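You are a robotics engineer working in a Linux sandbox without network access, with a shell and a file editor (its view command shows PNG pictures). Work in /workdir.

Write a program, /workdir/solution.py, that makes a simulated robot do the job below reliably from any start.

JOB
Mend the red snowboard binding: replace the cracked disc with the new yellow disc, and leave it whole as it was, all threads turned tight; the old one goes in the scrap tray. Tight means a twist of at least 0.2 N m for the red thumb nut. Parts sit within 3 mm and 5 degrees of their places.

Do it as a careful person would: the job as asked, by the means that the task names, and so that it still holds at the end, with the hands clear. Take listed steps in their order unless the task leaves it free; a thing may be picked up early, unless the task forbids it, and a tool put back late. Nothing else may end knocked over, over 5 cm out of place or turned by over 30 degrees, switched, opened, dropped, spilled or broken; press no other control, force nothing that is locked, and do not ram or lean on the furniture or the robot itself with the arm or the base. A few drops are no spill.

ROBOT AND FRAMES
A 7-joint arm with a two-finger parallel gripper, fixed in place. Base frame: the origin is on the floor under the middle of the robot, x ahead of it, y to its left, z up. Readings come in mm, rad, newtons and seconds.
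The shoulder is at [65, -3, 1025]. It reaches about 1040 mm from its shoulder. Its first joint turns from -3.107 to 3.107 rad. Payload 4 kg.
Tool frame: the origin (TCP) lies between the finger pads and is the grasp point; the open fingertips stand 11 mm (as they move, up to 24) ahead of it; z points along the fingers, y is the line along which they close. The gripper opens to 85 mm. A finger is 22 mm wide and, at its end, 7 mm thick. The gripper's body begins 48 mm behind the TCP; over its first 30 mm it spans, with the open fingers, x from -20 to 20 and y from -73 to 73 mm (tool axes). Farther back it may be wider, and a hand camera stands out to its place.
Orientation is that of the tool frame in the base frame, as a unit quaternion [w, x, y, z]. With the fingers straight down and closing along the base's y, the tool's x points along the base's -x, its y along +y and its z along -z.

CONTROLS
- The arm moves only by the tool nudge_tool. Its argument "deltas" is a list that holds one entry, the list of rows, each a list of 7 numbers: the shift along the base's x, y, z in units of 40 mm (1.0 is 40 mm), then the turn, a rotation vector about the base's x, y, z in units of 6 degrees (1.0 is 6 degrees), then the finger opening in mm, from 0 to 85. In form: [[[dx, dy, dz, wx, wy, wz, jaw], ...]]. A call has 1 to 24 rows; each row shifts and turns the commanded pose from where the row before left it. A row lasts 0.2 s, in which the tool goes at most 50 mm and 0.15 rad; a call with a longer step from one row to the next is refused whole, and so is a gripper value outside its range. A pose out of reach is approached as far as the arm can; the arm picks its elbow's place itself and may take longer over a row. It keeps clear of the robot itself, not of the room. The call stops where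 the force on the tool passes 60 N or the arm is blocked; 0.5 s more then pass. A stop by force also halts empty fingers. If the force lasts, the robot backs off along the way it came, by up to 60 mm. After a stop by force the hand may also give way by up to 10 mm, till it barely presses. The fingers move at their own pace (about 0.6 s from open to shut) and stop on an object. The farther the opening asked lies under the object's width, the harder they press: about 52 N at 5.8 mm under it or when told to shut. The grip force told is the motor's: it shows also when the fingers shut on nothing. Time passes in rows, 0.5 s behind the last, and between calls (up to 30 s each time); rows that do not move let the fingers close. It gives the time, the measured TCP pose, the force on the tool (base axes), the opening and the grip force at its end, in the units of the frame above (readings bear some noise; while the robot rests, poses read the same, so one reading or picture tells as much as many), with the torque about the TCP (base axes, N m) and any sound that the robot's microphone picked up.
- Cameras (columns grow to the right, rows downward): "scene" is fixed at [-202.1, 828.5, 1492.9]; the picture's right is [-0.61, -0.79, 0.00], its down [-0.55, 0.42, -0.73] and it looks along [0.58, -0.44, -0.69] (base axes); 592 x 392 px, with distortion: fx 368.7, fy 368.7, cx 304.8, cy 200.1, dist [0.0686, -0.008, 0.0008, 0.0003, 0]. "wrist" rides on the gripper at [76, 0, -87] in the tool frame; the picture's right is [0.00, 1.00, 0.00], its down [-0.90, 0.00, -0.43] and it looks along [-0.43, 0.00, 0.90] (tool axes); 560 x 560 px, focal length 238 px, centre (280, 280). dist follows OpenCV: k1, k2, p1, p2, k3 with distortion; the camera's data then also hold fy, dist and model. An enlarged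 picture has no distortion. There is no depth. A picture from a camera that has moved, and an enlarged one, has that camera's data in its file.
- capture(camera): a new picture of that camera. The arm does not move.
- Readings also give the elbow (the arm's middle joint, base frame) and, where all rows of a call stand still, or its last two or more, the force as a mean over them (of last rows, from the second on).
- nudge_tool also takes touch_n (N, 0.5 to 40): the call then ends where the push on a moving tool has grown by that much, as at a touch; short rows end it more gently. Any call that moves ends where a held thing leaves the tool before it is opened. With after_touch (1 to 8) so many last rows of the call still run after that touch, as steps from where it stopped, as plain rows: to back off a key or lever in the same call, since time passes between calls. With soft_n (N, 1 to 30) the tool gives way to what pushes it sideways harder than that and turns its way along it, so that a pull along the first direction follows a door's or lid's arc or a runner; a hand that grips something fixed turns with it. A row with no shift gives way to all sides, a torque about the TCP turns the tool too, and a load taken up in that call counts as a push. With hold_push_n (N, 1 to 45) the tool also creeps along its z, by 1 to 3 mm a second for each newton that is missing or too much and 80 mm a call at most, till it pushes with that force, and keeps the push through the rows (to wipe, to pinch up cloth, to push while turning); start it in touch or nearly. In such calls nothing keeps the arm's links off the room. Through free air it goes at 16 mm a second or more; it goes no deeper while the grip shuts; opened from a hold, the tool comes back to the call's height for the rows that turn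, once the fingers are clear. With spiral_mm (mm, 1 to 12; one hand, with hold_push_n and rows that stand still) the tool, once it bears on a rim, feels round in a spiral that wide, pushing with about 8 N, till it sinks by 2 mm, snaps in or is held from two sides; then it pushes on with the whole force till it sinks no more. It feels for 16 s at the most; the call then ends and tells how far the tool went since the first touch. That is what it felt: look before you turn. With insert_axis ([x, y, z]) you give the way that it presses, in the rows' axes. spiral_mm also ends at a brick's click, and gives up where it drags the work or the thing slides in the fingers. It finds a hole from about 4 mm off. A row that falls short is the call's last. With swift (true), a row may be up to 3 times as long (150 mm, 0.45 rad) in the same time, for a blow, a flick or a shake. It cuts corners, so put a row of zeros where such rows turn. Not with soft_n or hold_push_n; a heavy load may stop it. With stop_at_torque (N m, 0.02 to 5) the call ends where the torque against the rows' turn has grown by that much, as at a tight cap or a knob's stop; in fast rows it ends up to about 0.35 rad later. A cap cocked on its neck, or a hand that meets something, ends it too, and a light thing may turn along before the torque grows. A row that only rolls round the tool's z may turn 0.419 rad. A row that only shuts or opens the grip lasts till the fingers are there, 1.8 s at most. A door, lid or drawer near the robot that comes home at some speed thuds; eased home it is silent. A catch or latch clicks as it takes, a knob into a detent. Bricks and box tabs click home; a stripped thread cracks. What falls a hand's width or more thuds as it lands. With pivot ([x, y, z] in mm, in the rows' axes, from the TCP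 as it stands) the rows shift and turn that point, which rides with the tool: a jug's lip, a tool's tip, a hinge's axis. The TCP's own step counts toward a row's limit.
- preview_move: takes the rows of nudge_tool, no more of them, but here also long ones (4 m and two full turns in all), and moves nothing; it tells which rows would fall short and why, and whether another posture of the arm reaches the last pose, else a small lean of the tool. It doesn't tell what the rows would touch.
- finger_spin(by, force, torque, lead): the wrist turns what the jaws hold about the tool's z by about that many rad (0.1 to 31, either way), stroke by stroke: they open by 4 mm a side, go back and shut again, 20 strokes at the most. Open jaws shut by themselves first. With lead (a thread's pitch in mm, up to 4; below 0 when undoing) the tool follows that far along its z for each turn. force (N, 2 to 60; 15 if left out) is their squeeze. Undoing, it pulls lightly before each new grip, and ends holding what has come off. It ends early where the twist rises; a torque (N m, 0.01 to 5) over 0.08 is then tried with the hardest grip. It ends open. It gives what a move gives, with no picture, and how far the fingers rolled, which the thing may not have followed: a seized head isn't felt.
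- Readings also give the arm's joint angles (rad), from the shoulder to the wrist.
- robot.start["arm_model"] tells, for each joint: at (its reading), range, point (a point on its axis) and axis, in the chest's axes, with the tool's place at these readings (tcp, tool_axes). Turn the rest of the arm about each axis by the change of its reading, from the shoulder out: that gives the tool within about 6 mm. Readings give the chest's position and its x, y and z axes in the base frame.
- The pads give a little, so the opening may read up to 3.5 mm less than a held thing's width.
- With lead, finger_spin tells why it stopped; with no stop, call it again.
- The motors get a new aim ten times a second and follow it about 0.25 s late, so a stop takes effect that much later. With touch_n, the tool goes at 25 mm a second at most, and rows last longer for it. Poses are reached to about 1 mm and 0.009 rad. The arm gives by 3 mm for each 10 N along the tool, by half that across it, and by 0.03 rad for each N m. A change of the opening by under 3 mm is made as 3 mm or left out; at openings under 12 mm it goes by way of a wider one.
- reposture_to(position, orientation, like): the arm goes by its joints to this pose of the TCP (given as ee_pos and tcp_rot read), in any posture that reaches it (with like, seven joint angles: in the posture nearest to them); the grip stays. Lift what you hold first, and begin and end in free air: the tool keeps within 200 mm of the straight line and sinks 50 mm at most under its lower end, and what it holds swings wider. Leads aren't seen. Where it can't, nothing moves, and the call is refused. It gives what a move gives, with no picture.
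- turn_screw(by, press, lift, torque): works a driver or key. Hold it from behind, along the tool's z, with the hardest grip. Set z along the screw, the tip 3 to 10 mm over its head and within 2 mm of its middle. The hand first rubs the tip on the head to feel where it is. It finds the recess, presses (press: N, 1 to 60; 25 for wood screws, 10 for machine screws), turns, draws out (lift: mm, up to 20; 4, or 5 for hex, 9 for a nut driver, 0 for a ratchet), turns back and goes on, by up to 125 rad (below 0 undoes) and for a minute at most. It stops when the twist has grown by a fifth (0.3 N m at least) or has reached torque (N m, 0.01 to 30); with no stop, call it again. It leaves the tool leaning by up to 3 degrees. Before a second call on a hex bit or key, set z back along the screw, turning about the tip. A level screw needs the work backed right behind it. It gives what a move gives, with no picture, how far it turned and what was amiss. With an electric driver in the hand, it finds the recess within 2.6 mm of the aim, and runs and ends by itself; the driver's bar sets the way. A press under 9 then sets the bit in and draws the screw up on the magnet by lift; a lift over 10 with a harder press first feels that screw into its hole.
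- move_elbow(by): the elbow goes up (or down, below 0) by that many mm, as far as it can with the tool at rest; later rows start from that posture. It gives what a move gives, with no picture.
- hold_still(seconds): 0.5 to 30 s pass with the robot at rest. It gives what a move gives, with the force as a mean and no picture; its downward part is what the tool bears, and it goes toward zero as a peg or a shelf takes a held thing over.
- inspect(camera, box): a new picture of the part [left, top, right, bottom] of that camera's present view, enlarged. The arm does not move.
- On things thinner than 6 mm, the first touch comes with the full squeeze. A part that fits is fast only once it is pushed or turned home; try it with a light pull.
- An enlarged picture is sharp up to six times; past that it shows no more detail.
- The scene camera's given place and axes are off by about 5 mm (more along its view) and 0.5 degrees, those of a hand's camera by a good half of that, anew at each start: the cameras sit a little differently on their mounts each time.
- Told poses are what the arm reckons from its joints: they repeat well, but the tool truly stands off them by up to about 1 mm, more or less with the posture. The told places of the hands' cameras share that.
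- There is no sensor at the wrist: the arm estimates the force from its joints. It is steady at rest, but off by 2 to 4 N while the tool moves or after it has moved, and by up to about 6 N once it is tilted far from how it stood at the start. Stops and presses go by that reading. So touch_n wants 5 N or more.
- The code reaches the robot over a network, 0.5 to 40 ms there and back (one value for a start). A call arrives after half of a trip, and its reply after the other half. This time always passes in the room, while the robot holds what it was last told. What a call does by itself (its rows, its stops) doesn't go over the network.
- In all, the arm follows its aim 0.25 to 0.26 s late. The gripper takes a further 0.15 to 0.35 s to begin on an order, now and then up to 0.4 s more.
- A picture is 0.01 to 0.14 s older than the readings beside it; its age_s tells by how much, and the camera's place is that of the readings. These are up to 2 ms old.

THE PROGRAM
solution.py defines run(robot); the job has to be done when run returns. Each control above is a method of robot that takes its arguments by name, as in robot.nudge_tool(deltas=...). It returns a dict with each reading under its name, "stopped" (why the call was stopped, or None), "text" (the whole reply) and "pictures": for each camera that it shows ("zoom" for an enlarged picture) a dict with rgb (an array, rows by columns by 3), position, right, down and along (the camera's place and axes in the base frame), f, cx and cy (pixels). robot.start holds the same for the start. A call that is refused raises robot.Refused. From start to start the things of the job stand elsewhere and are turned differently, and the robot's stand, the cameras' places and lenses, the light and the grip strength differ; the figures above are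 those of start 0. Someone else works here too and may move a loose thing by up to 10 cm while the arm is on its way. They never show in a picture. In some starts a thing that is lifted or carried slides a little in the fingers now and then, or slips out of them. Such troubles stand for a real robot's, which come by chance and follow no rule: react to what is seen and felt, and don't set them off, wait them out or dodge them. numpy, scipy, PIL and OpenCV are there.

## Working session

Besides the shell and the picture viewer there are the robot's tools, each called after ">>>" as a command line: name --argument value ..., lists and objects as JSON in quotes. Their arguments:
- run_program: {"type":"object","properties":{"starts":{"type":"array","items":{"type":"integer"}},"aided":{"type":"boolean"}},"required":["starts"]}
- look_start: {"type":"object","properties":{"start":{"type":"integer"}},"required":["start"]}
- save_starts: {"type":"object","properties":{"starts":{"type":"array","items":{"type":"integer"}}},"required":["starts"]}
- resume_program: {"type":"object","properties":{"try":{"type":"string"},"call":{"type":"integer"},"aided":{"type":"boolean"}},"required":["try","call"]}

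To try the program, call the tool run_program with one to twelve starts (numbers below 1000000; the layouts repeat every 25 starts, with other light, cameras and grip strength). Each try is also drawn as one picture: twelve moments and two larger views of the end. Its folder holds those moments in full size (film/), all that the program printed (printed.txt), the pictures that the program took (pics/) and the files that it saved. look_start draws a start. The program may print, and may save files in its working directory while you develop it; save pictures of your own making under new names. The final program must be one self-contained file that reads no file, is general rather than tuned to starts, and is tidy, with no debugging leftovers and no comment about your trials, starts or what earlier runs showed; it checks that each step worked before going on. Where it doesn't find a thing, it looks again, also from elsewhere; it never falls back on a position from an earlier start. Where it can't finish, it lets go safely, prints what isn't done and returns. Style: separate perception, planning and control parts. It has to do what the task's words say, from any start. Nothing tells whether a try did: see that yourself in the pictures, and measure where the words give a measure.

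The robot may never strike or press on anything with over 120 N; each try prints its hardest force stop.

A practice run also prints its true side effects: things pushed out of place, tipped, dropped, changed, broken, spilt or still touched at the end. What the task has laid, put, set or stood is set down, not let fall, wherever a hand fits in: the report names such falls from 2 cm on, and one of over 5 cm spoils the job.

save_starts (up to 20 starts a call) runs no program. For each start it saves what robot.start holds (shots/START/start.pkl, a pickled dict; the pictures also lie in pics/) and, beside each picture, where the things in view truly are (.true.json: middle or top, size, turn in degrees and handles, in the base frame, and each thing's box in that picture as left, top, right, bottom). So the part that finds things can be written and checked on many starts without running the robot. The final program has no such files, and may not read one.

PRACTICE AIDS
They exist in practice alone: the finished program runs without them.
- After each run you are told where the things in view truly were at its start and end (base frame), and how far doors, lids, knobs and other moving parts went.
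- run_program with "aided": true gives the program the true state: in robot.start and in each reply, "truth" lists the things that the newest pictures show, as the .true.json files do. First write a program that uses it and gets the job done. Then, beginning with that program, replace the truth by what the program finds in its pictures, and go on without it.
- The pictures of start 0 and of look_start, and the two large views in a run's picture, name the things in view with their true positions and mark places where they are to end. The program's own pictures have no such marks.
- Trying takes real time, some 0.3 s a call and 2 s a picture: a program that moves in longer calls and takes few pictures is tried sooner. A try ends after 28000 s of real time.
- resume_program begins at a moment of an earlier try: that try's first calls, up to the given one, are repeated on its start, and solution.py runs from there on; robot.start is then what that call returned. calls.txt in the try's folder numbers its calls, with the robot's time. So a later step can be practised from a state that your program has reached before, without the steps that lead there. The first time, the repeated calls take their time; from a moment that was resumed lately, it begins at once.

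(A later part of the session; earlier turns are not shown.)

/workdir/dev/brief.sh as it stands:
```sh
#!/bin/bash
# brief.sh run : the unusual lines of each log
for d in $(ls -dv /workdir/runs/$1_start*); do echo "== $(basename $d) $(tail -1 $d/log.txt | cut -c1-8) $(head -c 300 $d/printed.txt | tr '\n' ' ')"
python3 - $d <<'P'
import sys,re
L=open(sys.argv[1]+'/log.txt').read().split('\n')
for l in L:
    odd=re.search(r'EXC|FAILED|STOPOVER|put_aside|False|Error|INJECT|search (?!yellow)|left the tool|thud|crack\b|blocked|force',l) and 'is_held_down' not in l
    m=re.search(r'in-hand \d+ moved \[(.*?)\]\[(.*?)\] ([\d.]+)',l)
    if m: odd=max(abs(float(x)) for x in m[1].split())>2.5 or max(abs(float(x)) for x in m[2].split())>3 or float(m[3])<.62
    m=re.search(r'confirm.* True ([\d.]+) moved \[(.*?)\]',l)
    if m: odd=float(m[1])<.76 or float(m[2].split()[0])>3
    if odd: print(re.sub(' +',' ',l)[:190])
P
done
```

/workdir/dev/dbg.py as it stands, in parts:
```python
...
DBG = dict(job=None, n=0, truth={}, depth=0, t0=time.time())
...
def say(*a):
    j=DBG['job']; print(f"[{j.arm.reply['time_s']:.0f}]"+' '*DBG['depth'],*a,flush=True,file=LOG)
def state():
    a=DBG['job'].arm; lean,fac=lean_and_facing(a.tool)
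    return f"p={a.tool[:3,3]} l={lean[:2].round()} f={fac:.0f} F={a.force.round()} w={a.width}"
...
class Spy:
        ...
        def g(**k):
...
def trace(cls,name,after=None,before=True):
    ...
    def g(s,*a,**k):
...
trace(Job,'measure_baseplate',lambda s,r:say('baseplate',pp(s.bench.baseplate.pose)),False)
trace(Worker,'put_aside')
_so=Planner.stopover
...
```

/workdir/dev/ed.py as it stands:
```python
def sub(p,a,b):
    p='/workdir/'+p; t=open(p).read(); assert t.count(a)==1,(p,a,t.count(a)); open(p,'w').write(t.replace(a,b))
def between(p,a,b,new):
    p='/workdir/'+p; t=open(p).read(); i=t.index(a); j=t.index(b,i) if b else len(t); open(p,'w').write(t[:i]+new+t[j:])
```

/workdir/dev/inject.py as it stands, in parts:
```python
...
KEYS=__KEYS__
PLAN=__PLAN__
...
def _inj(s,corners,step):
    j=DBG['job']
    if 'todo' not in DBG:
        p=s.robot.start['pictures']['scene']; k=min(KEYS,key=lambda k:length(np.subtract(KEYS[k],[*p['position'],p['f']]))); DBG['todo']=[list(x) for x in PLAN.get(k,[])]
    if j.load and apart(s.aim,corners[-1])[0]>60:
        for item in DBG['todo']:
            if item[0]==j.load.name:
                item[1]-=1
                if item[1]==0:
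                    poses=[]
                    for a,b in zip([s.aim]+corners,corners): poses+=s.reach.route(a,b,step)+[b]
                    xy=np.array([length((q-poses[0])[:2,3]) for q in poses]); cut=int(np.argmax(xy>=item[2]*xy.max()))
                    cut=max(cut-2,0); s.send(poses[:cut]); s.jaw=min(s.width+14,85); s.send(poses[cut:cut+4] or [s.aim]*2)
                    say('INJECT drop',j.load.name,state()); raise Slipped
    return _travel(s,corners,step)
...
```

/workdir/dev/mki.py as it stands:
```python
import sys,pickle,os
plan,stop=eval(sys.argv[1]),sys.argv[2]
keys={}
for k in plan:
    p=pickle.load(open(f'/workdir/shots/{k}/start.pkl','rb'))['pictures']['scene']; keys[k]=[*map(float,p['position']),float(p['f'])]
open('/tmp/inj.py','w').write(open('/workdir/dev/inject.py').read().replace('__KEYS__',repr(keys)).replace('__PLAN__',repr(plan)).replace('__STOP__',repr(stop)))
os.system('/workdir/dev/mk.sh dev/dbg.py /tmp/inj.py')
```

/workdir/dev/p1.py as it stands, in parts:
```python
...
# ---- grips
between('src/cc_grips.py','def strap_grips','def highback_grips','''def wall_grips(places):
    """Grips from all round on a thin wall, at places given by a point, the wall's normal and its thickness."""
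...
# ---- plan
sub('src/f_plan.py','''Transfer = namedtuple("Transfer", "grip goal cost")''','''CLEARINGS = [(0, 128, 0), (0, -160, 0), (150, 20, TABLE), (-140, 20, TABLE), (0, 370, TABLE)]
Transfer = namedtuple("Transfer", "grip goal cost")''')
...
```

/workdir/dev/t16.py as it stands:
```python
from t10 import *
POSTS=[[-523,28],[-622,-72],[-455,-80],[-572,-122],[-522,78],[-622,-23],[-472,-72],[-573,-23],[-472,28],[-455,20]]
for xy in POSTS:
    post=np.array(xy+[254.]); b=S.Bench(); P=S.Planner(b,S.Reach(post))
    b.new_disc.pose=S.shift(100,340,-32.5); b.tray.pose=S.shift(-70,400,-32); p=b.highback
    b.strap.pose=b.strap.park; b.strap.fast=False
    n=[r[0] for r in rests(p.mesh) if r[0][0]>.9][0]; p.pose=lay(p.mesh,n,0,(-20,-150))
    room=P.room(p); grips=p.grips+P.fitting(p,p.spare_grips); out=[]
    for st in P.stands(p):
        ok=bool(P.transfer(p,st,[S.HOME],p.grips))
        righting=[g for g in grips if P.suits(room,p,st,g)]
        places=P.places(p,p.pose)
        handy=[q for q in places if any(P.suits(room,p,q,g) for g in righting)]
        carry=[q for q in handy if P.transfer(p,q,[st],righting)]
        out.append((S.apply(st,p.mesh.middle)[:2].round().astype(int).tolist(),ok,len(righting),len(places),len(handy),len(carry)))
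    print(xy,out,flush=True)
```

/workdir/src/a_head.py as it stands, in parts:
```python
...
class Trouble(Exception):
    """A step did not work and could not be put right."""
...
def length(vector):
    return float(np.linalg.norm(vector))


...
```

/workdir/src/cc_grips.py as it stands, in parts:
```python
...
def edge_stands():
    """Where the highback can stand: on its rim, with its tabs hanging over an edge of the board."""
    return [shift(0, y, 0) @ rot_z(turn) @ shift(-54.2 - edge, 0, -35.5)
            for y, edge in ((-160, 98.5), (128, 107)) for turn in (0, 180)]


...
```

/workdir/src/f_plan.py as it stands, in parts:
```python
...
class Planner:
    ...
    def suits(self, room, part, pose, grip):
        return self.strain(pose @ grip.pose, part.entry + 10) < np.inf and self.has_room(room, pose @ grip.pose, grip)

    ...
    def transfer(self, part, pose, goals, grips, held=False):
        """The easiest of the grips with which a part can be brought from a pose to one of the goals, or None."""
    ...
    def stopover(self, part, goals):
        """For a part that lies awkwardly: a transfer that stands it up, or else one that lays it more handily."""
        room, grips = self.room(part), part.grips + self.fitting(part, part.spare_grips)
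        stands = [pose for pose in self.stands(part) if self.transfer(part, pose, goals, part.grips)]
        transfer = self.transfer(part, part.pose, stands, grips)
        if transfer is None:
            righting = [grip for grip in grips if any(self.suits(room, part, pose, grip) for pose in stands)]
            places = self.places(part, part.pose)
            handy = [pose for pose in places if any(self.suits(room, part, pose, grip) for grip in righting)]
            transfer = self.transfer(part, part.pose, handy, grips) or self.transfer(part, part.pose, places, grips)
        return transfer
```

```bash
cd /workdir/dev; python3 - <<'P'
from ed import *
sub('src/cc_grips.py','(128, 107))','(128, 109))')
sub('src/f_plan.py','handy = [pose for pose in places if any(self.suits(room, part, pose, grip) for grip in righting)]','handy = [pose for pose in places if self.transfer(part, pose, stands, righting)]')
P
(timeout 560 python3 t11.py 2 highback 12 > /tmp/hb1.txt 2>&1 &) ; timeout 560 python3 t16.py; cat /tmp/hb1.txt
```

```text
[-523, 28] [([-84, -160], True, 112, 7, 7, 3), ([-95, 128], True, 117, 7, 3, 2), ([95, 128], True, 69, 7, 2, 2)]
[-622, -72] [([-84, -160], True, 114, 7, 3, 3), ([-95, 128], True, 125, 7, 6, 6), ([95, 128], False, 22, 7, 0, 0)]
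[-455, -80] [([-84, -160], True, 101, 7, 2, 2), ([-95, 128], True, 107, 7, 7, 3), ([95, 128], True, 85, 7, 3, 3)]
[-572, -122] [([-84, -160], True, 114, 7, 3, 3), ([-95, 128], True, 128, 7, 7, 7), ([95, 128], True, 36, 7, 0, 0)]
[-522, 78] [([-84, -160], True, 115, 7, 7, 7), ([-95, 128], True, 116, 7, 3, 3), ([95, 128], True, 69, 7, 2, 2)]
[-622, -23] [([-84, -160], True, 117, 7, 7, 7), ([-95, 128], True, 122, 7, 7, 7), ([95, 128], False, 22, 7, 0, 0)]
[-472, -72] [([-84, -160], True, 105, 7, 2, 2), ([-95, 128], True, 110, 7, 7, 3), ([95, 128], True, 82, 7, 3, 3)]
[-573, -23] [([-84, -160], True, 114, 7, 2, 2), ([-95, 128], True, 119, 7, 3, 3), ([95, 128], True, 42, 7, 0, 0)]
[-472, 28] [([-84, -160], True, 104, 7, 3, 3), ([-95, 128], True, 111, 7, 2, 2), ([95, 128], True, 84, 7, 3, 3)]
[-455, 20] [([-84, -160], True, 100, 7, 3, 3), ([-95, 128], True, 111, 7, 2, 2), ([95, 128], True, 86, 7, 3, 3)]
[-523.   28.] [-0.8 -0.   0.6] [ -38. -161.   11.] ['NONE'] 4s
[-622  -72] [ 1.   0.1 -0.2] [ -21. -139.   28.] ['-> [-95. 128.  42.] tilt 0 leans 14/68 w3.6 c7', 'direct 8'] 4s
[-455  -80] [-0.8 -0.   0.6] [ -28. -153.   11.] ['-> [ -15. -168.   11.] tilt 126 leans 2/2 w3.6 c3', '-> [ -15. -168.   11.] tilt 126 leans 14/14 w3.6 c2', '-> [ -15. -168.   11.] tilt 126 leans 14/14 w3.6 c2', '-> [ -15. -168.   11.] tilt 126 leans 14/14 w3.6 c2'] 16s
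[-572 -122] [-0.8 -0.   0.6] [ -41. -165.   11.] ['NONE'] 4s
[-523.   28.] [-0.8 -0.   0.6] [ -17. -136.   11.] ['NONE'] 4s
[-622  -72] [ 1.   0.1 -0.2] [  29. -152.   28.] ['-> [-95. 128.  42.] tilt 0 leans 14/68 w3.6 c7', 'direct 8'] 4s
[-455  -80] [-0.8 -0.   0.6] [ -10. -176.   11.] ['NONE'] 4s
[-572 -122] [-0.8 -0.   0.6] [ -47. -138.   11.] ['-> [ -15. -149.   11.] tilt 126 leans 2/2 w3.6 c2', '-> [ -15. -149.   11.] tilt 126 leans 2/2 w3.6 c2', '-> [ -15. -149.   11.] tilt 126 leans 2/2 w3.6 c2', '-> [ -15. -149.   11.] tilt 126 leans 2/2 w3.6 c2'] 14s
```

```bash
cd /workdir/dev; python3 - <<'P'
from ed import *
sub('dev/inject.py','''    j=DBG['job']
    if 'todo' ''','''    j=DBG['job']
    if s.reply['time_s']>1500 and not DBG.get('late'): DBG['late']=1; raise Trouble('time limit')
    if 'todo' ''')
sub('dev/inject.py',"DBG['todo']=[list(x) for x in PLAN.get(k,[])]","DBG['todo']=[list(x) for x in PLAN.get(k,[])] if length(np.subtract(KEYS[k],[*p['position'],p['f']]))<.01 else []")
sub('dev/dbg.py',"trace(Worker,'put_aside')","trace(Worker,'put_aside'); trace(Worker,'make_room')\ntrace(Part,'mistrust',lambda s,r,g:say('MISSED',s.name,g.width,DBG.get('shut')),False)\ntrace(Arm,'set_jaw',lambda s,r,o:DBG.update(shut=s.width) if o==0 else 0,False)")
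sub('dev/brief.sh','EXC|FAILED|','EXC|FAILED|MISSED|make_room|')
P
python3 t3.py; python3 mki.py "{0:[('footbed',1,.45),('strap',2,.5)],1:[('footbed',2,.4),('highback',2,.5)],2:[('strap',1,.48)],5:[('highback',1,.9)],6:[('footbed',1,.6),('highback',2,.25)],7:[('footbed',1,.3),('strap',2,.85)],8:[('highback',1,.7)],9:[('highback',1,.9),('yellow disc',1,.8)],11:[('highback',1,.45)],3:[('thumb nut',3,.7),('strap',2,.15)]}" ""
```

```text
clouds 0.4998891353607178 [87567, 10104, 3588, 322, 322, 5408, 5149, 3026, 3588, 7312] 9848
0 [-523.   28.] ['stra 7 z38', 'high 8 z40', 'foot 3 z48', 'thum 3 z25', 'thum 4 z25', 'crac 8 z44', 'yell 37 z32', 'thum 3 z25', 'thum 4 z44', 'foot 3 z48', 'high 8 z40', 'stra 7 z38'] 2.9
1 [-472.  -72.] ['stra 7 z38', 'high 7 z40', 'foot 3 z48', 'thum 3 z25', 'thum 4 z25', 'crac 19 z45', 'yell 38 z32', 'thum 3 z25', 'thum 4 z25', 'foot 3 z48', 'high 7 z40', 'stra 7 z38'] 1.9
2 [-472.  -72.] ['stra 7 z38', 'high 7 z40', 'foot 3 z48', 'thum 3 z25', 'thum 4 z25', 'crac 8 z44', 'yell 36 z32', 'thum 3 z25', 'thum 4 z25', 'foot 3 z48', 'high 7 z40', 'stra 7 z38'] 2.2
3 [-455.  -80.] ['stra 7 z38', 'high 7 z40', 'foot 3 z48', 'thum 3 z25', 'thum 4 z25', 'crac 8 z44', 'yell 54 z43', 'thum 3 z25', 'thum 4 z25', 'foot 3 z48', 'high 7 z40', 'stra 7 z38'] 1.7
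4 [-522.   78.] ['stra 7 z38', 'high 8 z40', 'foot 3 z48', 'thum 3 z25', 'thum 4 z54', 'crac 8 z44', 'yell 20 z32', 'thum 3 z25', 'thum 4 z59', 'foot 3 z48', 'high 8 z40', 'stra 7 z38'] 1.9
5 [-572. -122.] ['stra 7 z38', 'high 7 z40', 'foot 3 z48', 'thum 3 z25', 'thum 4 z25', 'crac 19 z45', 'yell 64 z41', 'thum 3 z25', 'thum 4 z25', 'foot 3 z48', 'high 7 z40', 'stra 7 z38'] 2.0
6 [-622.  -23.] ['stra 24 z38', 'high 12 z40', 'foot 3 z48', 'thum 3 z25', 'thum 4 z25', 'crac 18 z45', 'yell 60 z32', 'thum 3 z25', 'thum 4 z54', 'foot 3 z48', 'high 12 z40', 'stra 24 z38'] 2.1
7 [-573.  -23.] ['stra 7 z38', 'high 7 z40', 'foot 3 z48', 'thum 3 z25', 'thum 4 z25', 'crac 8 z44', 'yell 45 z32', 'thum 3 z25', 'thum 4 z44', 'foot 3 z48', 'high 7 z40', 'stra 7 z38'] 1.8
8 [-573.  -23.] ['stra 7 z38', 'high 7 z40', 'foot 3 z48', 'thum 3 z25', 'thum 4 z25', 'crac 8 z44', 'yell 30 z41', 'thum 3 z25', 'thum 4 z44', 'foot 3 z48', 'high 7 z40', 'stra 7 z38'] 1.7
9 [-472.  -72.] ['stra 7 z38', 'high 7 z40', 'foot 3 z48', 'thum 3 z25', 'thum 4 z25', 'crac 8 z44', 'yell 30 z32', 'thum 3 z25', 'thum 4 z25', 'foot 3 z48', 'high 7 z40', 'stra 7 z38'] 1.5
10 [-572.  -73.] ['stra 7 z38', 'high 7 z40', 'foot 3 z48', 'thum 3 z25', 'thum 4 z25', 'crac 8 z44', 'yell 36 z32', 'thum 3 z25', 'thum 4 z25', 'foot 3 z48', 'high 7 z40', 'stra 7 z38'] 1.4
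11 [-622.  -72.] ['stra 10 z38', 'high 10 z40', 'foot 3 z48', 'thum 3 z25', 'thum 4 z25', 'crac 18 z45', 'yell 39 z42', 'thum 3 z25', 'thum 4 z25', 'foot 3 z48', 'high 10 z40', 'stra 10 z38'] 1.8
12 [-572.  -73.] ['stra 7 z38', 'high 7 z40', 'foot 3 z48', 'thum 3 z25', 'thum 4 z25', 'crac 8 z44', 'yell 68 z33', 'thum 3 z25', 'thum 4 z25', 'foot 3 z48', 'high 7 z40', 'stra 7 z38'] 1.6
```

>>> run_program --starts '[0,1,2,3,5,6,7,8,9,11,37,54]' --aided true

```text
start 0: the program ran to its end; ended at 1517 s after 864 calls; force stops 0; side effects: none; picture: runs/022_start0/film.png
truly, at the start (base frame, mm): red baseplate middle [452.0, 353.0, 788.0], turned -45.0 degrees; yellow disc middle [465.0, 607.0, 748.0], turned -120.0 degrees; red-striped footbed middle [452.0, 353.0, 792.0], turned -45.0 degrees; red highback middle [497.0, 398.0, 849.0], turned -45.0 degrees; red strap middle [424.0, 325.0, 829.0], turned -45.0 degrees; cracked disc middle [449.0, 350.0, 781.0], turned -45.0 degrees; bind scrap top [113.0, 580.0, 744.0], turned -45.0 degrees; scrap tray middle [113.0, 580.0, 752.0], turned -45.0 degrees
truly, at the end (base frame, mm): red baseplate middle [452.0, 353.0, 788.0], turned -45.0 degrees; yellow disc middle [448.0, 350.0, 781.0], turned -45.0 degrees; red-striped footbed middle [452.0, 353.0, 792.0], turned -45.0 degrees; red highback middle [497.0, 398.0, 849.0], turned -45.0 degrees; red strap middle [611.0, 288.0, 811.0], turned -45.0 degrees; cracked disc middle [112.0, 579.0, 752.0], turned -15.0 degrees; bind scrap top [113.0, 580.0, 744.0], turned -45.0 degrees; blue highback middle [723.0, 172.0, 849.0], turned -45.0 degrees; blue strap middle [651.0, 99.0, 829.0], turned -45.0 degrees; blue-striped footbed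 middle [678.0, 127.0, 792.0], turned -45.0 degrees; blue baseplate middle [678.0, 127.0, 788.0], turned -45.0 degrees; green disc middle [675.0, 124.0, 781.0], turned -45.0 degrees; leaflet middle [618.0, 708.0, 873.0], turned -47.0 degrees
Stopped: time limit. Not done: click the strap home; check the mended binding; last look.
real 4844 cpu 153

start 1: the program ran to its end; ended at 1506 s after 904 calls; force stops 0; side effects: none; picture: runs/022_start1/film.png
truly, at the start (base frame, mm): red baseplate middle [346.0, 388.0, 788.0], turned -45.0 degrees; yellow disc middle [298.0, 689.0, 748.0], turned -105.0 degrees; red-striped footbed middle [346.0, 389.0, 792.0], turned -45.0 degrees; red highback middle [391.0, 434.0, 849.0], turned -45.0 degrees; red strap middle [318.0, 361.0, 829.0], turned -45.0 degrees; cracked disc middle [343.0, 385.0, 781.0], turned -45.0 degrees; bind scrap top [61.0, 723.0, 744.0], turned 137.0 degrees; blue strap middle [544.0, 134.0, 829.0], turned -45.0 degrees
truly, at the end (base frame, mm): red baseplate middle [346.0, 388.0, 788.0], turned -45.0 degrees; yellow disc middle [344.0, 386.0, 781.0], turned -45.0 degrees; red-striped footbed middle [346.0, 389.0, 792.0], turned -45.0 degrees; red highback middle [391.0, 434.0, 849.0], turned -45.0 degrees; red strap middle [504.0, 320.0, 810.0], turned -58.0 degrees; cracked disc middle [60.0, 723.0, 752.0], turned -13.0 degrees; bind scrap top [61.0, 723.0, 744.0], turned 137.0 degrees; blue highback middle [617.0, 207.0, 849.0], turned -45.0 degrees; blue strap middle [544.0, 134.0, 829.0], turned -45.0 degrees; blue-striped footbed middle [572.0, 162.0, 792.0], turned -45.0 degrees; blue baseplate middle [572.0, 162.0, 788.0], turned -45.0 degrees;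 green disc middle [569.0, 159.0, 781.0], turned -45.0 degrees
Stopped: time limit. Not done: click the strap home; check the mended binding; last look.
real 4885 cpu 333

start 2: the program ran to its end; ended at 1023 s after 642 calls; force stops 0; side effects: none; picture: runs/022_start2/film.png
truly, at the start (base frame, mm): red baseplate middle [346.0, 388.0, 788.0], turned -45.0 degrees; yellow disc middle [268.0, 772.0, 748.0], turned 26.0 degrees; red-striped footbed middle [346.0, 389.0, 792.0], turned -45.0 degrees; red highback middle [391.0, 434.0, 849.0], turned -45.0 degrees; red strap middle [318.0, 361.0, 829.0], turned -45.0 degrees; cracked disc middle [343.0, 385.0, 781.0], turned -45.0 degrees; bind scrap top [66.0, 624.0, 744.0], turned -82.0 degrees
truly, at the end (base frame, mm): red baseplate middle [346.0, 389.0, 788.0], turned -45.0 degrees; yellow disc middle [343.0, 386.0, 781.0], turned -45.0 degrees; red-striped footbed middle [346.0, 389.0, 792.0], turned -45.0 degrees; red highback middle [391.0, 434.0, 849.0], turned -45.0 degrees; red strap middle [318.0, 361.0, 829.0], turned -45.0 degrees; cracked disc middle [64.0, 625.0, 752.0], turned 8.0 degrees; bind scrap top [66.0, 624.0, 744.0], turned -82.0 degrees; blue strap middle [544.0, 134.0, 829.0], turned -45.0 degrees; blue highback middle [617.0, 207.0, 849.0], turned -45.0 degrees; blue-striped footbed middle [572.0, 162.0, 792.0], turned -45.0 degrees; blue baseplate middle [572.0, 162.0, 788.0], turned -45.0 degrees; green disc middle [569.0, 159.0, 781.0], turned -45.0 degrees; leaflet middle [558.0, 623.0, 873.0], turned -36.0 degrees
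The binding is mended and the cracked disc lies in the scrap tray.
real 3543 cpu 46

start 3: the program ran to its end; ended at 1531 s after 1070 calls; force stops 0; side effects: none; picture: runs/022_start3/film.png
truly, at the start (base frame, mm): red baseplate middle [519.0, 80.0, 788.0], turned -90.0 degrees; yellow disc middle [631.0, 568.0, 748.0], turned -154.0 degrees; red-striped footbed middle [520.0, 80.0, 792.0], turned -90.0 degrees; red highback middle [583.0, 80.0, 849.0], turned -90.0 degrees; red strap middle [480.0, 80.0, 829.0], turned -90.0 degrees; cracked disc middle [515.0, 80.0, 781.0], turned -90.0 degrees; bind scrap top [440.0, 480.0, 744.0], turned -90.0 degrees; blue strap middle [480.0, -240.0, 829.0], turned -90.0 degrees; blue highback middle [583.0, -240.0, 849.0], turned -90.0 degrees; blue-striped footbed middle [519.0, -240.0, 792.0], turned -90.0 degrees; green disc middle [515.0, -240.0, 781.0], turned -90.0 degrees; blue baseplate middle [519.0, -240.0, 788.0], turned -90.0 degrees
truly, at the end (base frame, mm): red baseplate middle [519.0, 80.0, 788.0], turned -90.0 degrees; yellow disc middle [514.0, 79.0, 781.0], turned -91.0 degrees; red thumb nut middle [513.0, -105.0, 777.0], turned -11.0 degrees; red thumb nut middle [647.0, 98.0, 745.0], turned 155.0 degrees; red-striped footbed middle [519.0, 215.0, 786.0], turned -90.0 degrees; red highback middle [430.0, -80.0, 815.0], turned -90.0 degrees; red strap middle [585.0, -80.0, 811.0], turned -90.0 degrees; cracked disc middle [440.0, 481.0, 752.0], turned -29.0 degrees; bind scrap top [440.0, 480.0, 744.0], turned -90.0 degrees; leaflet middle [857.0, 276.0, 873.0], turned -88.0 degrees; blue highback middle [583.0, -240.0, 849.0], turned -90.0 degrees; blue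 strap middle [480.0, -240.0, 829.0], turned -90.0 degrees; blue-striped footbed middle [519.0, -240.0, 792.0], turned -90.0 degrees; blue baseplate middle [519.0, -240.0, 788.0], turned -90.0 degrees; green disc middle [515.0, -240.0, 781.0], turned -90.0 degrees
Stopped: time limit. Not done: tighten a thumb nut; tighten a thumb nut; see how the baseplate lies; click the footbed home; click the highback home; click the strap home; check the mended binding; last look.
real 5950 cpu 86

start 5: the program ran to its end; ended at 1100 s after 725 calls; force stops 0; side effects: none; picture: runs/022_start5/film.png
truly, at the start (base frame, mm): red baseplate middle [381.0, 494.0, 788.0], turned -45.0 degrees; yellow disc middle [213.0, 836.0, 748.0], turned 109.0 degrees; red-striped footbed middle [381.0, 495.0, 792.0], turned -45.0 degrees; red highback middle [426.0, 540.0, 849.0], turned -45.0 degrees; red strap middle [353.0, 467.0, 829.0], turned -45.0 degrees; cracked disc middle [378.0, 492.0, 781.0], turned -45.0 degrees; bind scrap top [42.0, 721.0, 744.0], turned -45.0 degrees; blue strap middle [580.0, 241.0, 829.0], turned -45.0 degrees; blue-striped footbed middle [608.0, 268.0, 792.0], turned -45.0 degrees; blue highback middle [653.0, 313.0, 849.0], turned -45.0 degrees; green disc middle [605.0, 265.0, 781.0], turned -45.0 degrees; blue baseplate middle [607.0, 268.0, 788.0], turned -45.0 degrees
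truly, at the end (base frame, mm): red baseplate middle [381.0, 494.0, 788.0], turned -45.0 degrees; yellow disc middle [379.0, 491.0, 781.0], turned 135.0 degrees; red-striped footbed middle [381.0, 495.0, 792.0], turned -45.0 degrees; red highback middle [426.0, 540.0, 849.0], turned -45.0 degrees; red strap middle [353.0, 467.0, 829.0], turned -45.0 degrees; cracked disc middle [41.0, 723.0, 752.0], turned 15.0 degrees; bind scrap top [42.0, 721.0, 744.0], turned -45.0 degrees; blue strap middle [580.0, 241.0, 829.0], turned -45.0 degrees; blue highback middle [653.0, 313.0, 849.0], turned -45.0 degrees; blue-striped footbed middle [608.0, 268.0, 792.0], turned -45.0 degrees; blue baseplate middle [607.0, 268.0, 788.0], turned -45.0 degrees; green disc middle [605.0, 265.0, 781.0], turned -45.0 degrees
The binding is mended and the cracked disc lies in the scrap tray.
real 3835 cpu 99

start 6: the program ran to its end; ended at 1285 s after 704 calls; force stops 0; side effects: none; picture: runs/022_start6/film.png
truly, at the start (base frame, mm): red baseplate middle [487.0, 459.0, 788.0], turned -45.0 degrees; yellow disc middle [380.0, 792.0, 748.0], turned -98.0 degrees; red-striped footbed middle [487.0, 459.0, 792.0], turned -45.0 degrees; red highback middle [532.0, 504.0, 849.0], turned -45.0 degrees; red strap middle [460.0, 431.0, 829.0], turned -45.0 degrees; cracked disc middle [484.0, 456.0, 781.0], turned -45.0 degrees; bind scrap top [204.0, 701.0, 744.0], turned 140.0 degrees
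truly, at the end (base frame, mm): red baseplate middle [487.0, 459.0, 788.0], turned -45.0 degrees; yellow disc middle [484.0, 456.0, 781.0], turned -45.0 degrees; red-striped footbed middle [488.0, 459.0, 792.0], turned -45.0 degrees; red highback middle [533.0, 504.0, 849.0], turned -45.0 degrees; red strap middle [722.0, 510.0, 756.0], turned -17.0 degrees; cracked disc middle [202.0, 703.0, 752.0], turned -10.0 degrees; bind scrap top [204.0, 701.0, 744.0], turned 140.0 degrees; blue highback middle [759.0, 278.0, 849.0], turned -45.0 degrees; blue strap middle [686.0, 205.0, 829.0], turned -45.0 degrees; blue-striped footbed middle [714.0, 233.0, 792.0], turned -45.0 degrees; blue baseplate middle [713.0, 233.0, 788.0], turned -45.0 degrees; green disc middle [711.0, 230.0, 781.0], turned -45.0 degrees; leaflet middle [648.0, 815.0, 873.0], turned -52.0 degrees
Stopped: the strap lies where the hand cannot take it. Not done: click the strap home; check the mended binding; last look.
real 4217 cpu 298

start 7: the program ran to its end; ended at 1552 s after 735 calls; force stops 0; side effects: none; picture: runs/022_start7/film.png
truly, at the start (base frame, mm): red baseplate middle [452.0, 424.0, 788.0], turned -45.0 degrees; yellow disc middle [299.0, 824.0, 748.0], turned 141.0 degrees; red-striped footbed middle [452.0, 424.0, 792.0], turned -45.0 degrees; red highback middle [497.0, 469.0, 849.0], turned -45.0 degrees; red strap middle [424.0, 396.0, 829.0], turned -45.0 degrees; cracked disc middle [449.0, 421.0, 781.0], turned -45.0 degrees; bind scrap top [113.0, 651.0, 744.0], turned -45.0 degrees
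truly, at the end (base frame, mm): red baseplate middle [452.0, 424.0, 788.0], turned -45.0 degrees; yellow disc middle [449.0, 421.0, 781.0], turned 135.0 degrees; red-striped footbed middle [452.0, 424.0, 792.0], turned -45.0 degrees; red highback middle [497.0, 469.0, 849.0], turned -45.0 degrees; red strap middle [456.0, 399.0, 806.0], turned -48.0 degrees; cracked disc middle [112.0, 651.0, 752.0], turned -15.0 degrees; bind scrap top [113.0, 651.0, 744.0], turned -45.0 degrees; blue strap middle [651.0, 170.0, 829.0], turned -45.0 degrees; blue highback middle [723.0, 243.0, 849.0], turned -45.0 degrees; blue-striped footbed middle [678.0, 198.0, 792.0], turned -45.0 degrees; blue baseplate middle [678.0, 197.0, 788.0], turned -45.0 degrees; green disc middle [675.0, 195.0, 781.0], turned -45.0 degrees
Stopped: time limit. Not done: click the strap home; check the mended binding; last look.
real 4825 cpu 401

start 8: the program ran to its end; ended at 1134 s after 671 calls; force stops 0; side effects: none; picture: runs/022_start8/film.png
truly, at the start (base frame, mm): red baseplate middle [452.0, 424.0, 788.0], turned -45.0 degrees; yellow disc middle [265.0, 786.0, 748.0], turned 152.0 degrees; red-striped footbed middle [452.0, 424.0, 792.0], turned -45.0 degrees; red highback middle [497.0, 469.0, 849.0], turned -45.0 degrees; red strap middle [424.0, 396.0, 829.0], turned -45.0 degrees; cracked disc middle [449.0, 421.0, 781.0], turned -45.0 degrees; bind scrap top [113.0, 651.0, 744.0], turned -45.0 degrees
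truly, at the end (base frame, mm): red baseplate middle [452.0, 424.0, 788.0], turned -45.0 degrees; yellow disc middle [448.0, 421.0, 781.0], turned 135.0 degrees; red-striped footbed middle [452.0, 424.0, 792.0], turned -45.0 degrees; red highback middle [497.0, 469.0, 849.0], turned -45.0 degrees; red strap middle [774.0, 450.0, 759.0], turned -62.0 degrees; cracked disc middle [113.0, 651.0, 752.0], turned -15.0 degrees; bind scrap top [113.0, 651.0, 744.0], turned -45.0 degrees; blue highback middle [723.0, 243.0, 849.0], turned -45.0 degrees; leaflet middle [704.0, 683.0, 873.0], turned -33.0 degrees; blue strap middle [651.0, 170.0, 829.0], turned -45.0 degrees; blue-striped footbed middle [678.0, 198.0, 792.0], turned -45.0 degrees; blue baseplate middle [678.0, 197.0, 788.0], turned -45.0 degrees; green disc middle [675.0, 195.0, 781.0], turned -45.0 degrees
Stopped: the strap lies where the hand cannot take it. Not done: click the strap home; check the mended binding; last look.
real 3809 cpu 193

start 9: the program ran to its end; ended at 628 s after 374 calls; force stops 0; side effects: none; picture: runs/022_start9/film.png
truly, at the start (base frame, mm): red baseplate middle [346.0, 388.0, 788.0], turned -45.0 degrees; yellow disc middle [250.0, 755.0, 748.0], turned 26.0 degrees; red-striped footbed middle [346.0, 389.0, 792.0], turned -45.0 degrees; red highback middle [391.0, 434.0, 849.0], turned -45.0 degrees; red strap middle [318.0, 361.0, 829.0], turned -45.0 degrees; cracked disc middle [343.0, 385.0, 781.0], turned -45.0 degrees; bind scrap top [7.0, 615.0, 744.0], turned -45.0 degrees; scrap tray middle [7.0, 615.0, 752.0], turned -45.0 degrees
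truly, at the end (base frame, mm): red baseplate middle [346.0, 388.0, 788.0], turned -45.0 degrees; yellow disc middle [313.0, 496.0, 811.0], turned -23.0 degrees; red thumb nut middle [472.0, 254.0, 777.0], turned 34.0 degrees; red thumb nut middle [426.0, 299.0, 777.0], turned 32.0 degrees; red-striped footbed middle [252.0, 485.0, 786.0], turned -45.0 degrees; red highback middle [394.0, 213.0, 815.0], turned -44.0 degrees; red strap middle [506.0, 322.0, 811.0], turned -45.0 degrees; cracked disc middle [4.0, 615.0, 752.0], turned 15.0 degrees; bind scrap top [7.0, 615.0, 744.0], turned -45.0 degrees; leaflet middle [577.0, 720.0, 873.0], turned -49.0 degrees; scrap tray middle [7.0, 615.0, 752.0], turned -45.0 degrees
Stopped: the yellow disc lies where the hand cannot take it. Not done: fit the yellow disc; keep the baseplate straight; tighten a thumb nut; tighten a thumb nut; see how the baseplate lies; click the footbed home; click the highback home; click the strap home; check the mended binding; last look.
real 2195 cpu 124

start 11: the program ran to its end; ended at 1310 s after 720 calls; force stops 0; side effects: none; picture: runs/022_start11/film.png
truly, at the start (base frame, mm): red baseplate middle [452.0, 494.0, 788.0], turned -45.0 degrees; yellow disc middle [259.0, 832.0, 748.0], turned 171.0 degrees; red-striped footbed middle [452.0, 495.0, 792.0], turned -45.0 degrees; red highback middle [497.0, 540.0, 849.0], turned -45.0 degrees; red strap middle [424.0, 467.0, 829.0], turned -45.0 degrees; cracked disc middle [449.0, 492.0, 781.0], turned -45.0 degrees; bind scrap top [113.0, 721.0, 744.0], turned -45.0 degrees; scrap tray middle [113.0, 721.0, 752.0], turned -45.0 degrees
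truly, at the end (base frame, mm): red baseplate middle [452.0, 494.0, 788.0], turned -45.0 degrees; yellow disc middle [449.0, 492.0, 781.0], turned 135.0 degrees; red-striped footbed middle [452.0, 495.0, 792.0], turned -45.0 degrees; red highback middle [497.0, 540.0, 849.0], turned -45.0 degrees; red strap middle [717.0, 568.0, 756.0], turned -1.0 degrees; cracked disc middle [114.0, 721.0, 752.0], turned -15.0 degrees; bind scrap top [113.0, 721.0, 744.0], turned -45.0 degrees; blue highback middle [723.0, 314.0, 849.0], turned -45.0 degrees; leaflet middle [670.0, 795.0, 873.0], turned -59.0 degrees; blue strap middle [650.0, 241.0, 829.0], turned -45.0 degrees; blue-striped footbed middle [678.0, 268.0, 792.0], turned -45.0 degrees; blue baseplate middle [678.0, 268.0, 788.0], turned -45.0 degrees; green disc middle [675.0, 265.0, 781.0], turned -45.0 degrees
Stopped: the strap lies where the hand cannot take it. Not done: click the strap home; check the mended binding; last look.
real 4283 cpu 297

start 37: the program ran to its end; ended at 1010 s after 696 calls; force stops 0; side effects: none; picture: runs/022_start37/film.png
truly, at the start (base frame, mm): red baseplate middle [416.0, 459.0, 788.0], turned -45.0 degrees; yellow disc middle [202.0, 873.0, 748.0], turned -110.0 degrees; red-striped footbed middle [417.0, 459.0, 792.0], turned -45.0 degrees; red highback middle [462.0, 504.0, 849.0], turned -45.0 degrees; red strap middle [389.0, 431.0, 829.0], turned -45.0 degrees; cracked disc middle [414.0, 456.0, 781.0], turned -45.0 degrees; bind scrap top [78.0, 686.0, 744.0], turned -45.0 degrees; blue strap middle [615.0, 205.0, 829.0], turned -45.0 degrees; blue-striped footbed middle [643.0, 233.0, 792.0], turned -45.0 degrees; green disc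 middle [640.0, 230.0, 781.0], turned -45.0 degrees; blue baseplate middle [643.0, 233.0, 788.0], turned -45.0 degrees; blue highback middle [688.0, 278.0, 849.0], turned -45.0 degrees
truly, at the end (base frame, mm): red baseplate middle [416.0, 459.0, 788.0], turned -45.0 degrees; yellow disc middle [413.0, 456.0, 781.0], turned -45.0 degrees; red-striped footbed middle [417.0, 459.0, 792.0], turned -45.0 degrees; red highback middle [462.0, 504.0, 849.0], turned -45.0 degrees; red strap middle [389.0, 431.0, 829.0], turned -45.0 degrees; cracked disc middle [79.0, 685.0, 752.0], turned -15.0 degrees; bind scrap top [78.0, 686.0, 744.0], turned -45.0 degrees; blue strap middle [615.0, 205.0, 829.0], turned -45.0 degrees; blue highback middle [688.0, 278.0, 849.0], turned -45.0 degrees; blue-striped footbed middle [643.0, 233.0, 792.0], turned -45.0 degrees; blue baseplate middle [643.0, 233.0, 788.0], turned -45.0 degrees; green disc middle [640.0, 230.0, 781.0], turned -45.0 degrees; leaflet middle [525.0, 754.0, 873.0], turned -55.0 degrees
The binding is mended and the cracked disc lies in the scrap tray.
real 3584 cpu 47

start 54: the program ran to its end; ended at 650 s after 338 calls; force stops 0; side effects: none; picture: runs/022_start54/film.png
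truly, at the start (base frame, mm): red baseplate middle [487.0, 318.0, 788.0], turned -45.0 degrees; yellow disc middle [387.0, 669.0, 748.0], turned -69.0 degrees; red-striped footbed middle [487.0, 318.0, 792.0], turned -45.0 degrees; red highback middle [532.0, 363.0, 849.0], turned -45.0 degrees; red strap middle [460.0, 290.0, 829.0], turned -45.0 degrees; cracked disc middle [484.0, 315.0, 781.0], turned -45.0 degrees; bind scrap top [148.0, 545.0, 744.0], turned -45.0 degrees
truly, at the end (base frame, mm): red baseplate middle [487.0, 318.0, 788.0], turned -45.0 degrees; yellow disc middle [484.0, 315.0, 781.0], turned -45.0 degrees; red thumb nut middle [612.0, 183.0, 777.0], turned 81.0 degrees; red thumb nut middle [632.0, 214.0, 777.0], turned 73.0 degrees; red-striped footbed middle [394.0, 415.0, 786.0], turned -45.0 degrees; red highback middle [533.0, 141.0, 815.0], turned -45.0 degrees; red strap middle [647.0, 248.0, 811.0], turned -45.0 degrees; cracked disc middle [146.0, 546.0, 752.0], turned -15.0 degrees; bind scrap top [148.0, 545.0, 744.0], turned -45.0 degrees; leaflet middle [731.0, 600.0, 873.0], turned -43.0 degrees; scrap tray middle [148.0, 545.0, 752.0], turned -45.0 degrees
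Stopped: the thumb nut lies where the hand cannot take it. Not done: tighten a thumb nut; tighten a thumb nut; see how the baseplate lies; click the footbed home; click the highback home; click the strap home; check the mended binding; last look.
real 2217 cpu 159
```

```bash
cd /workdir; ls runs | tail -12 | tr '\n' ' '; dev/brief.sh 022 > /tmp/b22.txt; wc /tmp/b22.txt; sed -n '/== 022_start37/,$p' /tmp/b22.txt
```

```text
022_start0 022_start1 022_start11 022_start2 022_start3 022_start37 022_start5 022_start54 022_start6 022_start7 022_start8 022_start9   219  3046 17675 /tmp/b22.txt
== 022_start37 [1008] c The binding is mended and the cracked disc lies in the scrap tray. real 3584 cpu 47 
[414] ! stopped in row 9: the held thing left the tool
[414] EXC in lift Slipped() p=[-0.5 -0. 55.3] l=[-0. -0.] f=-0 F=[ 1. -1. 1.] w=0.0
[417] search cracked disc
[916] in-hand 066 moved [ 0.9 -0.2 3.6][ 0.9 2.5 -1.9] 0.93
== 022_start54 [616]  E Stopped: the thumb nut lies where the hand cannot take it. Not done: tighten a thumb nut; tighten a thumb nut; see how the baseplate lies; click the footbed home; click the highback home; click the strap home; check the mended binding; last look. real 2217 cpu 159 
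[420] confirm scrap tray 030 True 0.98 moved [3.4 0.3] [-81.2 398.5 -32. ][-0.3 -0.2 89.9] TRUTH-err [-0. -0.7 7.5] dyaw -1.0 tilt 0.3/None
[490] MISSED thumb nut 24 0.0
[490] search thumb nut
[616] take False cost 3 p=[ 63.5 121.9 133.3] l=[ 5. -3.] f=60 F=[-1. -0. -1.] w=85.3 goal [25. 0. 17.][0. 0. 0.]
[616] STOPOVER thumb nut [ 62.7 140.3 33.3][ -1.4 -77.2 0.8] -> None 12s
[616] make_room thumb nut
[616] EXC in make_room Trouble('the thumb nut lies where the hand cannot take it') p=[ 63.5 121.9 133.3] l=[ 5. -3.] f=60 F=[-1. -0. -1.] w=85.3
```

```bash
cd /workdir; tail -30 runs/022_start54/log.txt | cut -c1-200; ls runs/022_start54 | tail -20 | tr '\n' ' '
```

```text
[466]    feel 5.6 p=[ 0.3  0.7 34.8] l=[  0. -10.] f=1 F=[-3. -1.  0.] w=29.9
[466]   lower_into True p=[ 0.3  0.7 34.8] l=[  0. -10.] f=1 F=[-3. -1.  0.] w=29.9
[468]   let go p=[-7.7  1.2 79.4] l=[ 0. -9.] f=1 F=[-1. -0. -1.] w=42.9
[470]   confirm yellow disc 039 True 0.97 moved [0.9 0.1] [0.6 0.4 0.6][ 0.  0.1 -0. ] TRUTH-err [0.8 0.3 0.3] dyaw -0.9 tilt 0.1/0
[470]  seat True
[472]  confirm baseplate 040 True 0.93 moved [0.6 0.3] [0.5 0.3 0.3][ 0.2 -0.2 -0.1] TRUTH-err [0.6 0.  0.7] dyaw -0.9 tilt 0.3/0
[472] baseplate [ 0.3 -0.1 0.1][-0. -0.1 -0.2]
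[472] bring thumb nut
[476]   confirm thumb nut 041 True 0.96 moved [0.3 2.5] [  0.1 -120.5  0.9][ 0.1 -0.1 2.8] TRUTH-err [ 1.3 -0.4  0.8] dyaw -37.1 tilt 0.1/0
[485]   feel 0.7 p=[   0.3 -120.    26.6] l=[-0. -0.] f=-19 F=[-1. -0. -0.] w=34.5
[490]   let go p=[   0.5 -119.9   72. ] l=[-0. -0.] f=-19 F=[-2.  1. -1.] w=33.9
[490]   MISSED thumb nut 24 0.0
[490]   search thumb nut
[493]    spots 042 [[36.0, -177.0, -10.0], [318.0, -40.0, -10.0]]
[502]    recognise 043 [  36. -175.    5.] [ 28. -176.8  21.3][ 0.  0. 89.3] 0.0 3s
[502]    recognise 044 [  36. -175.    5.] [ 29.6 -173.2  28.7][-163.8 -28.8  30.6] 0.06 2s
[536]    recognise 045 [318. -40. -10.] [316.8 -39.6 -8. ][ 0.  0.1 51.3] 0.3 2s
[536]    recognise 046 [318. -40. -10.] [311.8 -40.6 -22.5][47.3 52.1 75.3] 0.47 2s
[567]    spots 047 [[315.0, -46.0, -10.0], [35.0, -179.0, -10.0], [339.0, 171.0, -10.0]]
[570]    sag 22 [ 79.  51.  34.  85. -35.   4.   3.] p=[236.8 188.4 133.4] l=[ -7. -50.] f=-8 F=[-0.  1. -2.] w=85.3
[574]    recognise 048 [339. 171. -10.] [317.1 155.3 18.1][-0.1 0. 81.1] 0.28 3s
[574]    recognise 049 [339. 171. -10.] [309.3 153.8 26.9][-69.3 42.7 -7.7] 0.28 2s
[607]    spots 050 [[43.0, -175.0, -10.0], [325.0, -37.0, -10.0], [85.0, 165.0, -10.0]]
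[616]    recognise 051 [ 64. 121.  34.] [ 62.3 143.6 20.7][ 0.  -0. -45.7] 0.25 4s
[616]    recognise 052 [ 64. 121.  34.] [ 62.7 140.3 33.3][-14.8 -76.2 17.7] 0.71 2s
[616]   found [ 62.7 140.3 33.3][ -1.4 -77.2  0.8] TRUTH-err [ 22.1 315.7  29.4] dyaw -22.6 tilt 77.2/0
[616]  take False cost 3 p=[ 63.5 121.9 133.3] l=[ 5. -3.] f=60 F=[-1. -0. -1.] w=85.3 goal [25. 0. 17.][0. 0. 0.]
[616]  STOPOVER thumb nut [ 62.7 140.3 33.3][ -1.4 -77.2  0.8] -> None 12s
[616]  make_room thumb nut
[616]  EXC in make_room Trouble('the thumb nut lies where the hand cannot take it') p=[ 63.5 121.9 133.3] l=[ 5. -3.] f=60 F=[-1. -0. -1.] w=85.3
046_rec.pkl 047_spots.jpg 047_spots.pkl 048_rec.jpg 048_rec.pkl 049_rec.jpg 049_rec.pkl 050_spots.jpg 050_spots.pkl 051_rec.jpg 051_rec.pkl 052_rec.jpg 052_rec.pkl calls.txt film film.png log.txt pics printed.txt solution.py 
```

```bash
cd /workdir/runs/022_start54; python3 - <<'P'
import cv2,numpy as np
a=[cv2.imread(f) for f in ('042_spots.jpg','043_rec.jpg','050_spots.jpg','052_rec.jpg')]
W=np.vstack([np.hstack(a[:2]),np.hstack(a[2:])]); cv2.imwrite('/workdir/pics/m.png',cv2.resize(W,None,fx=.85,fy=.85,interpolation=cv2.INTER_AREA))
P
```

```text
(no output)
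```

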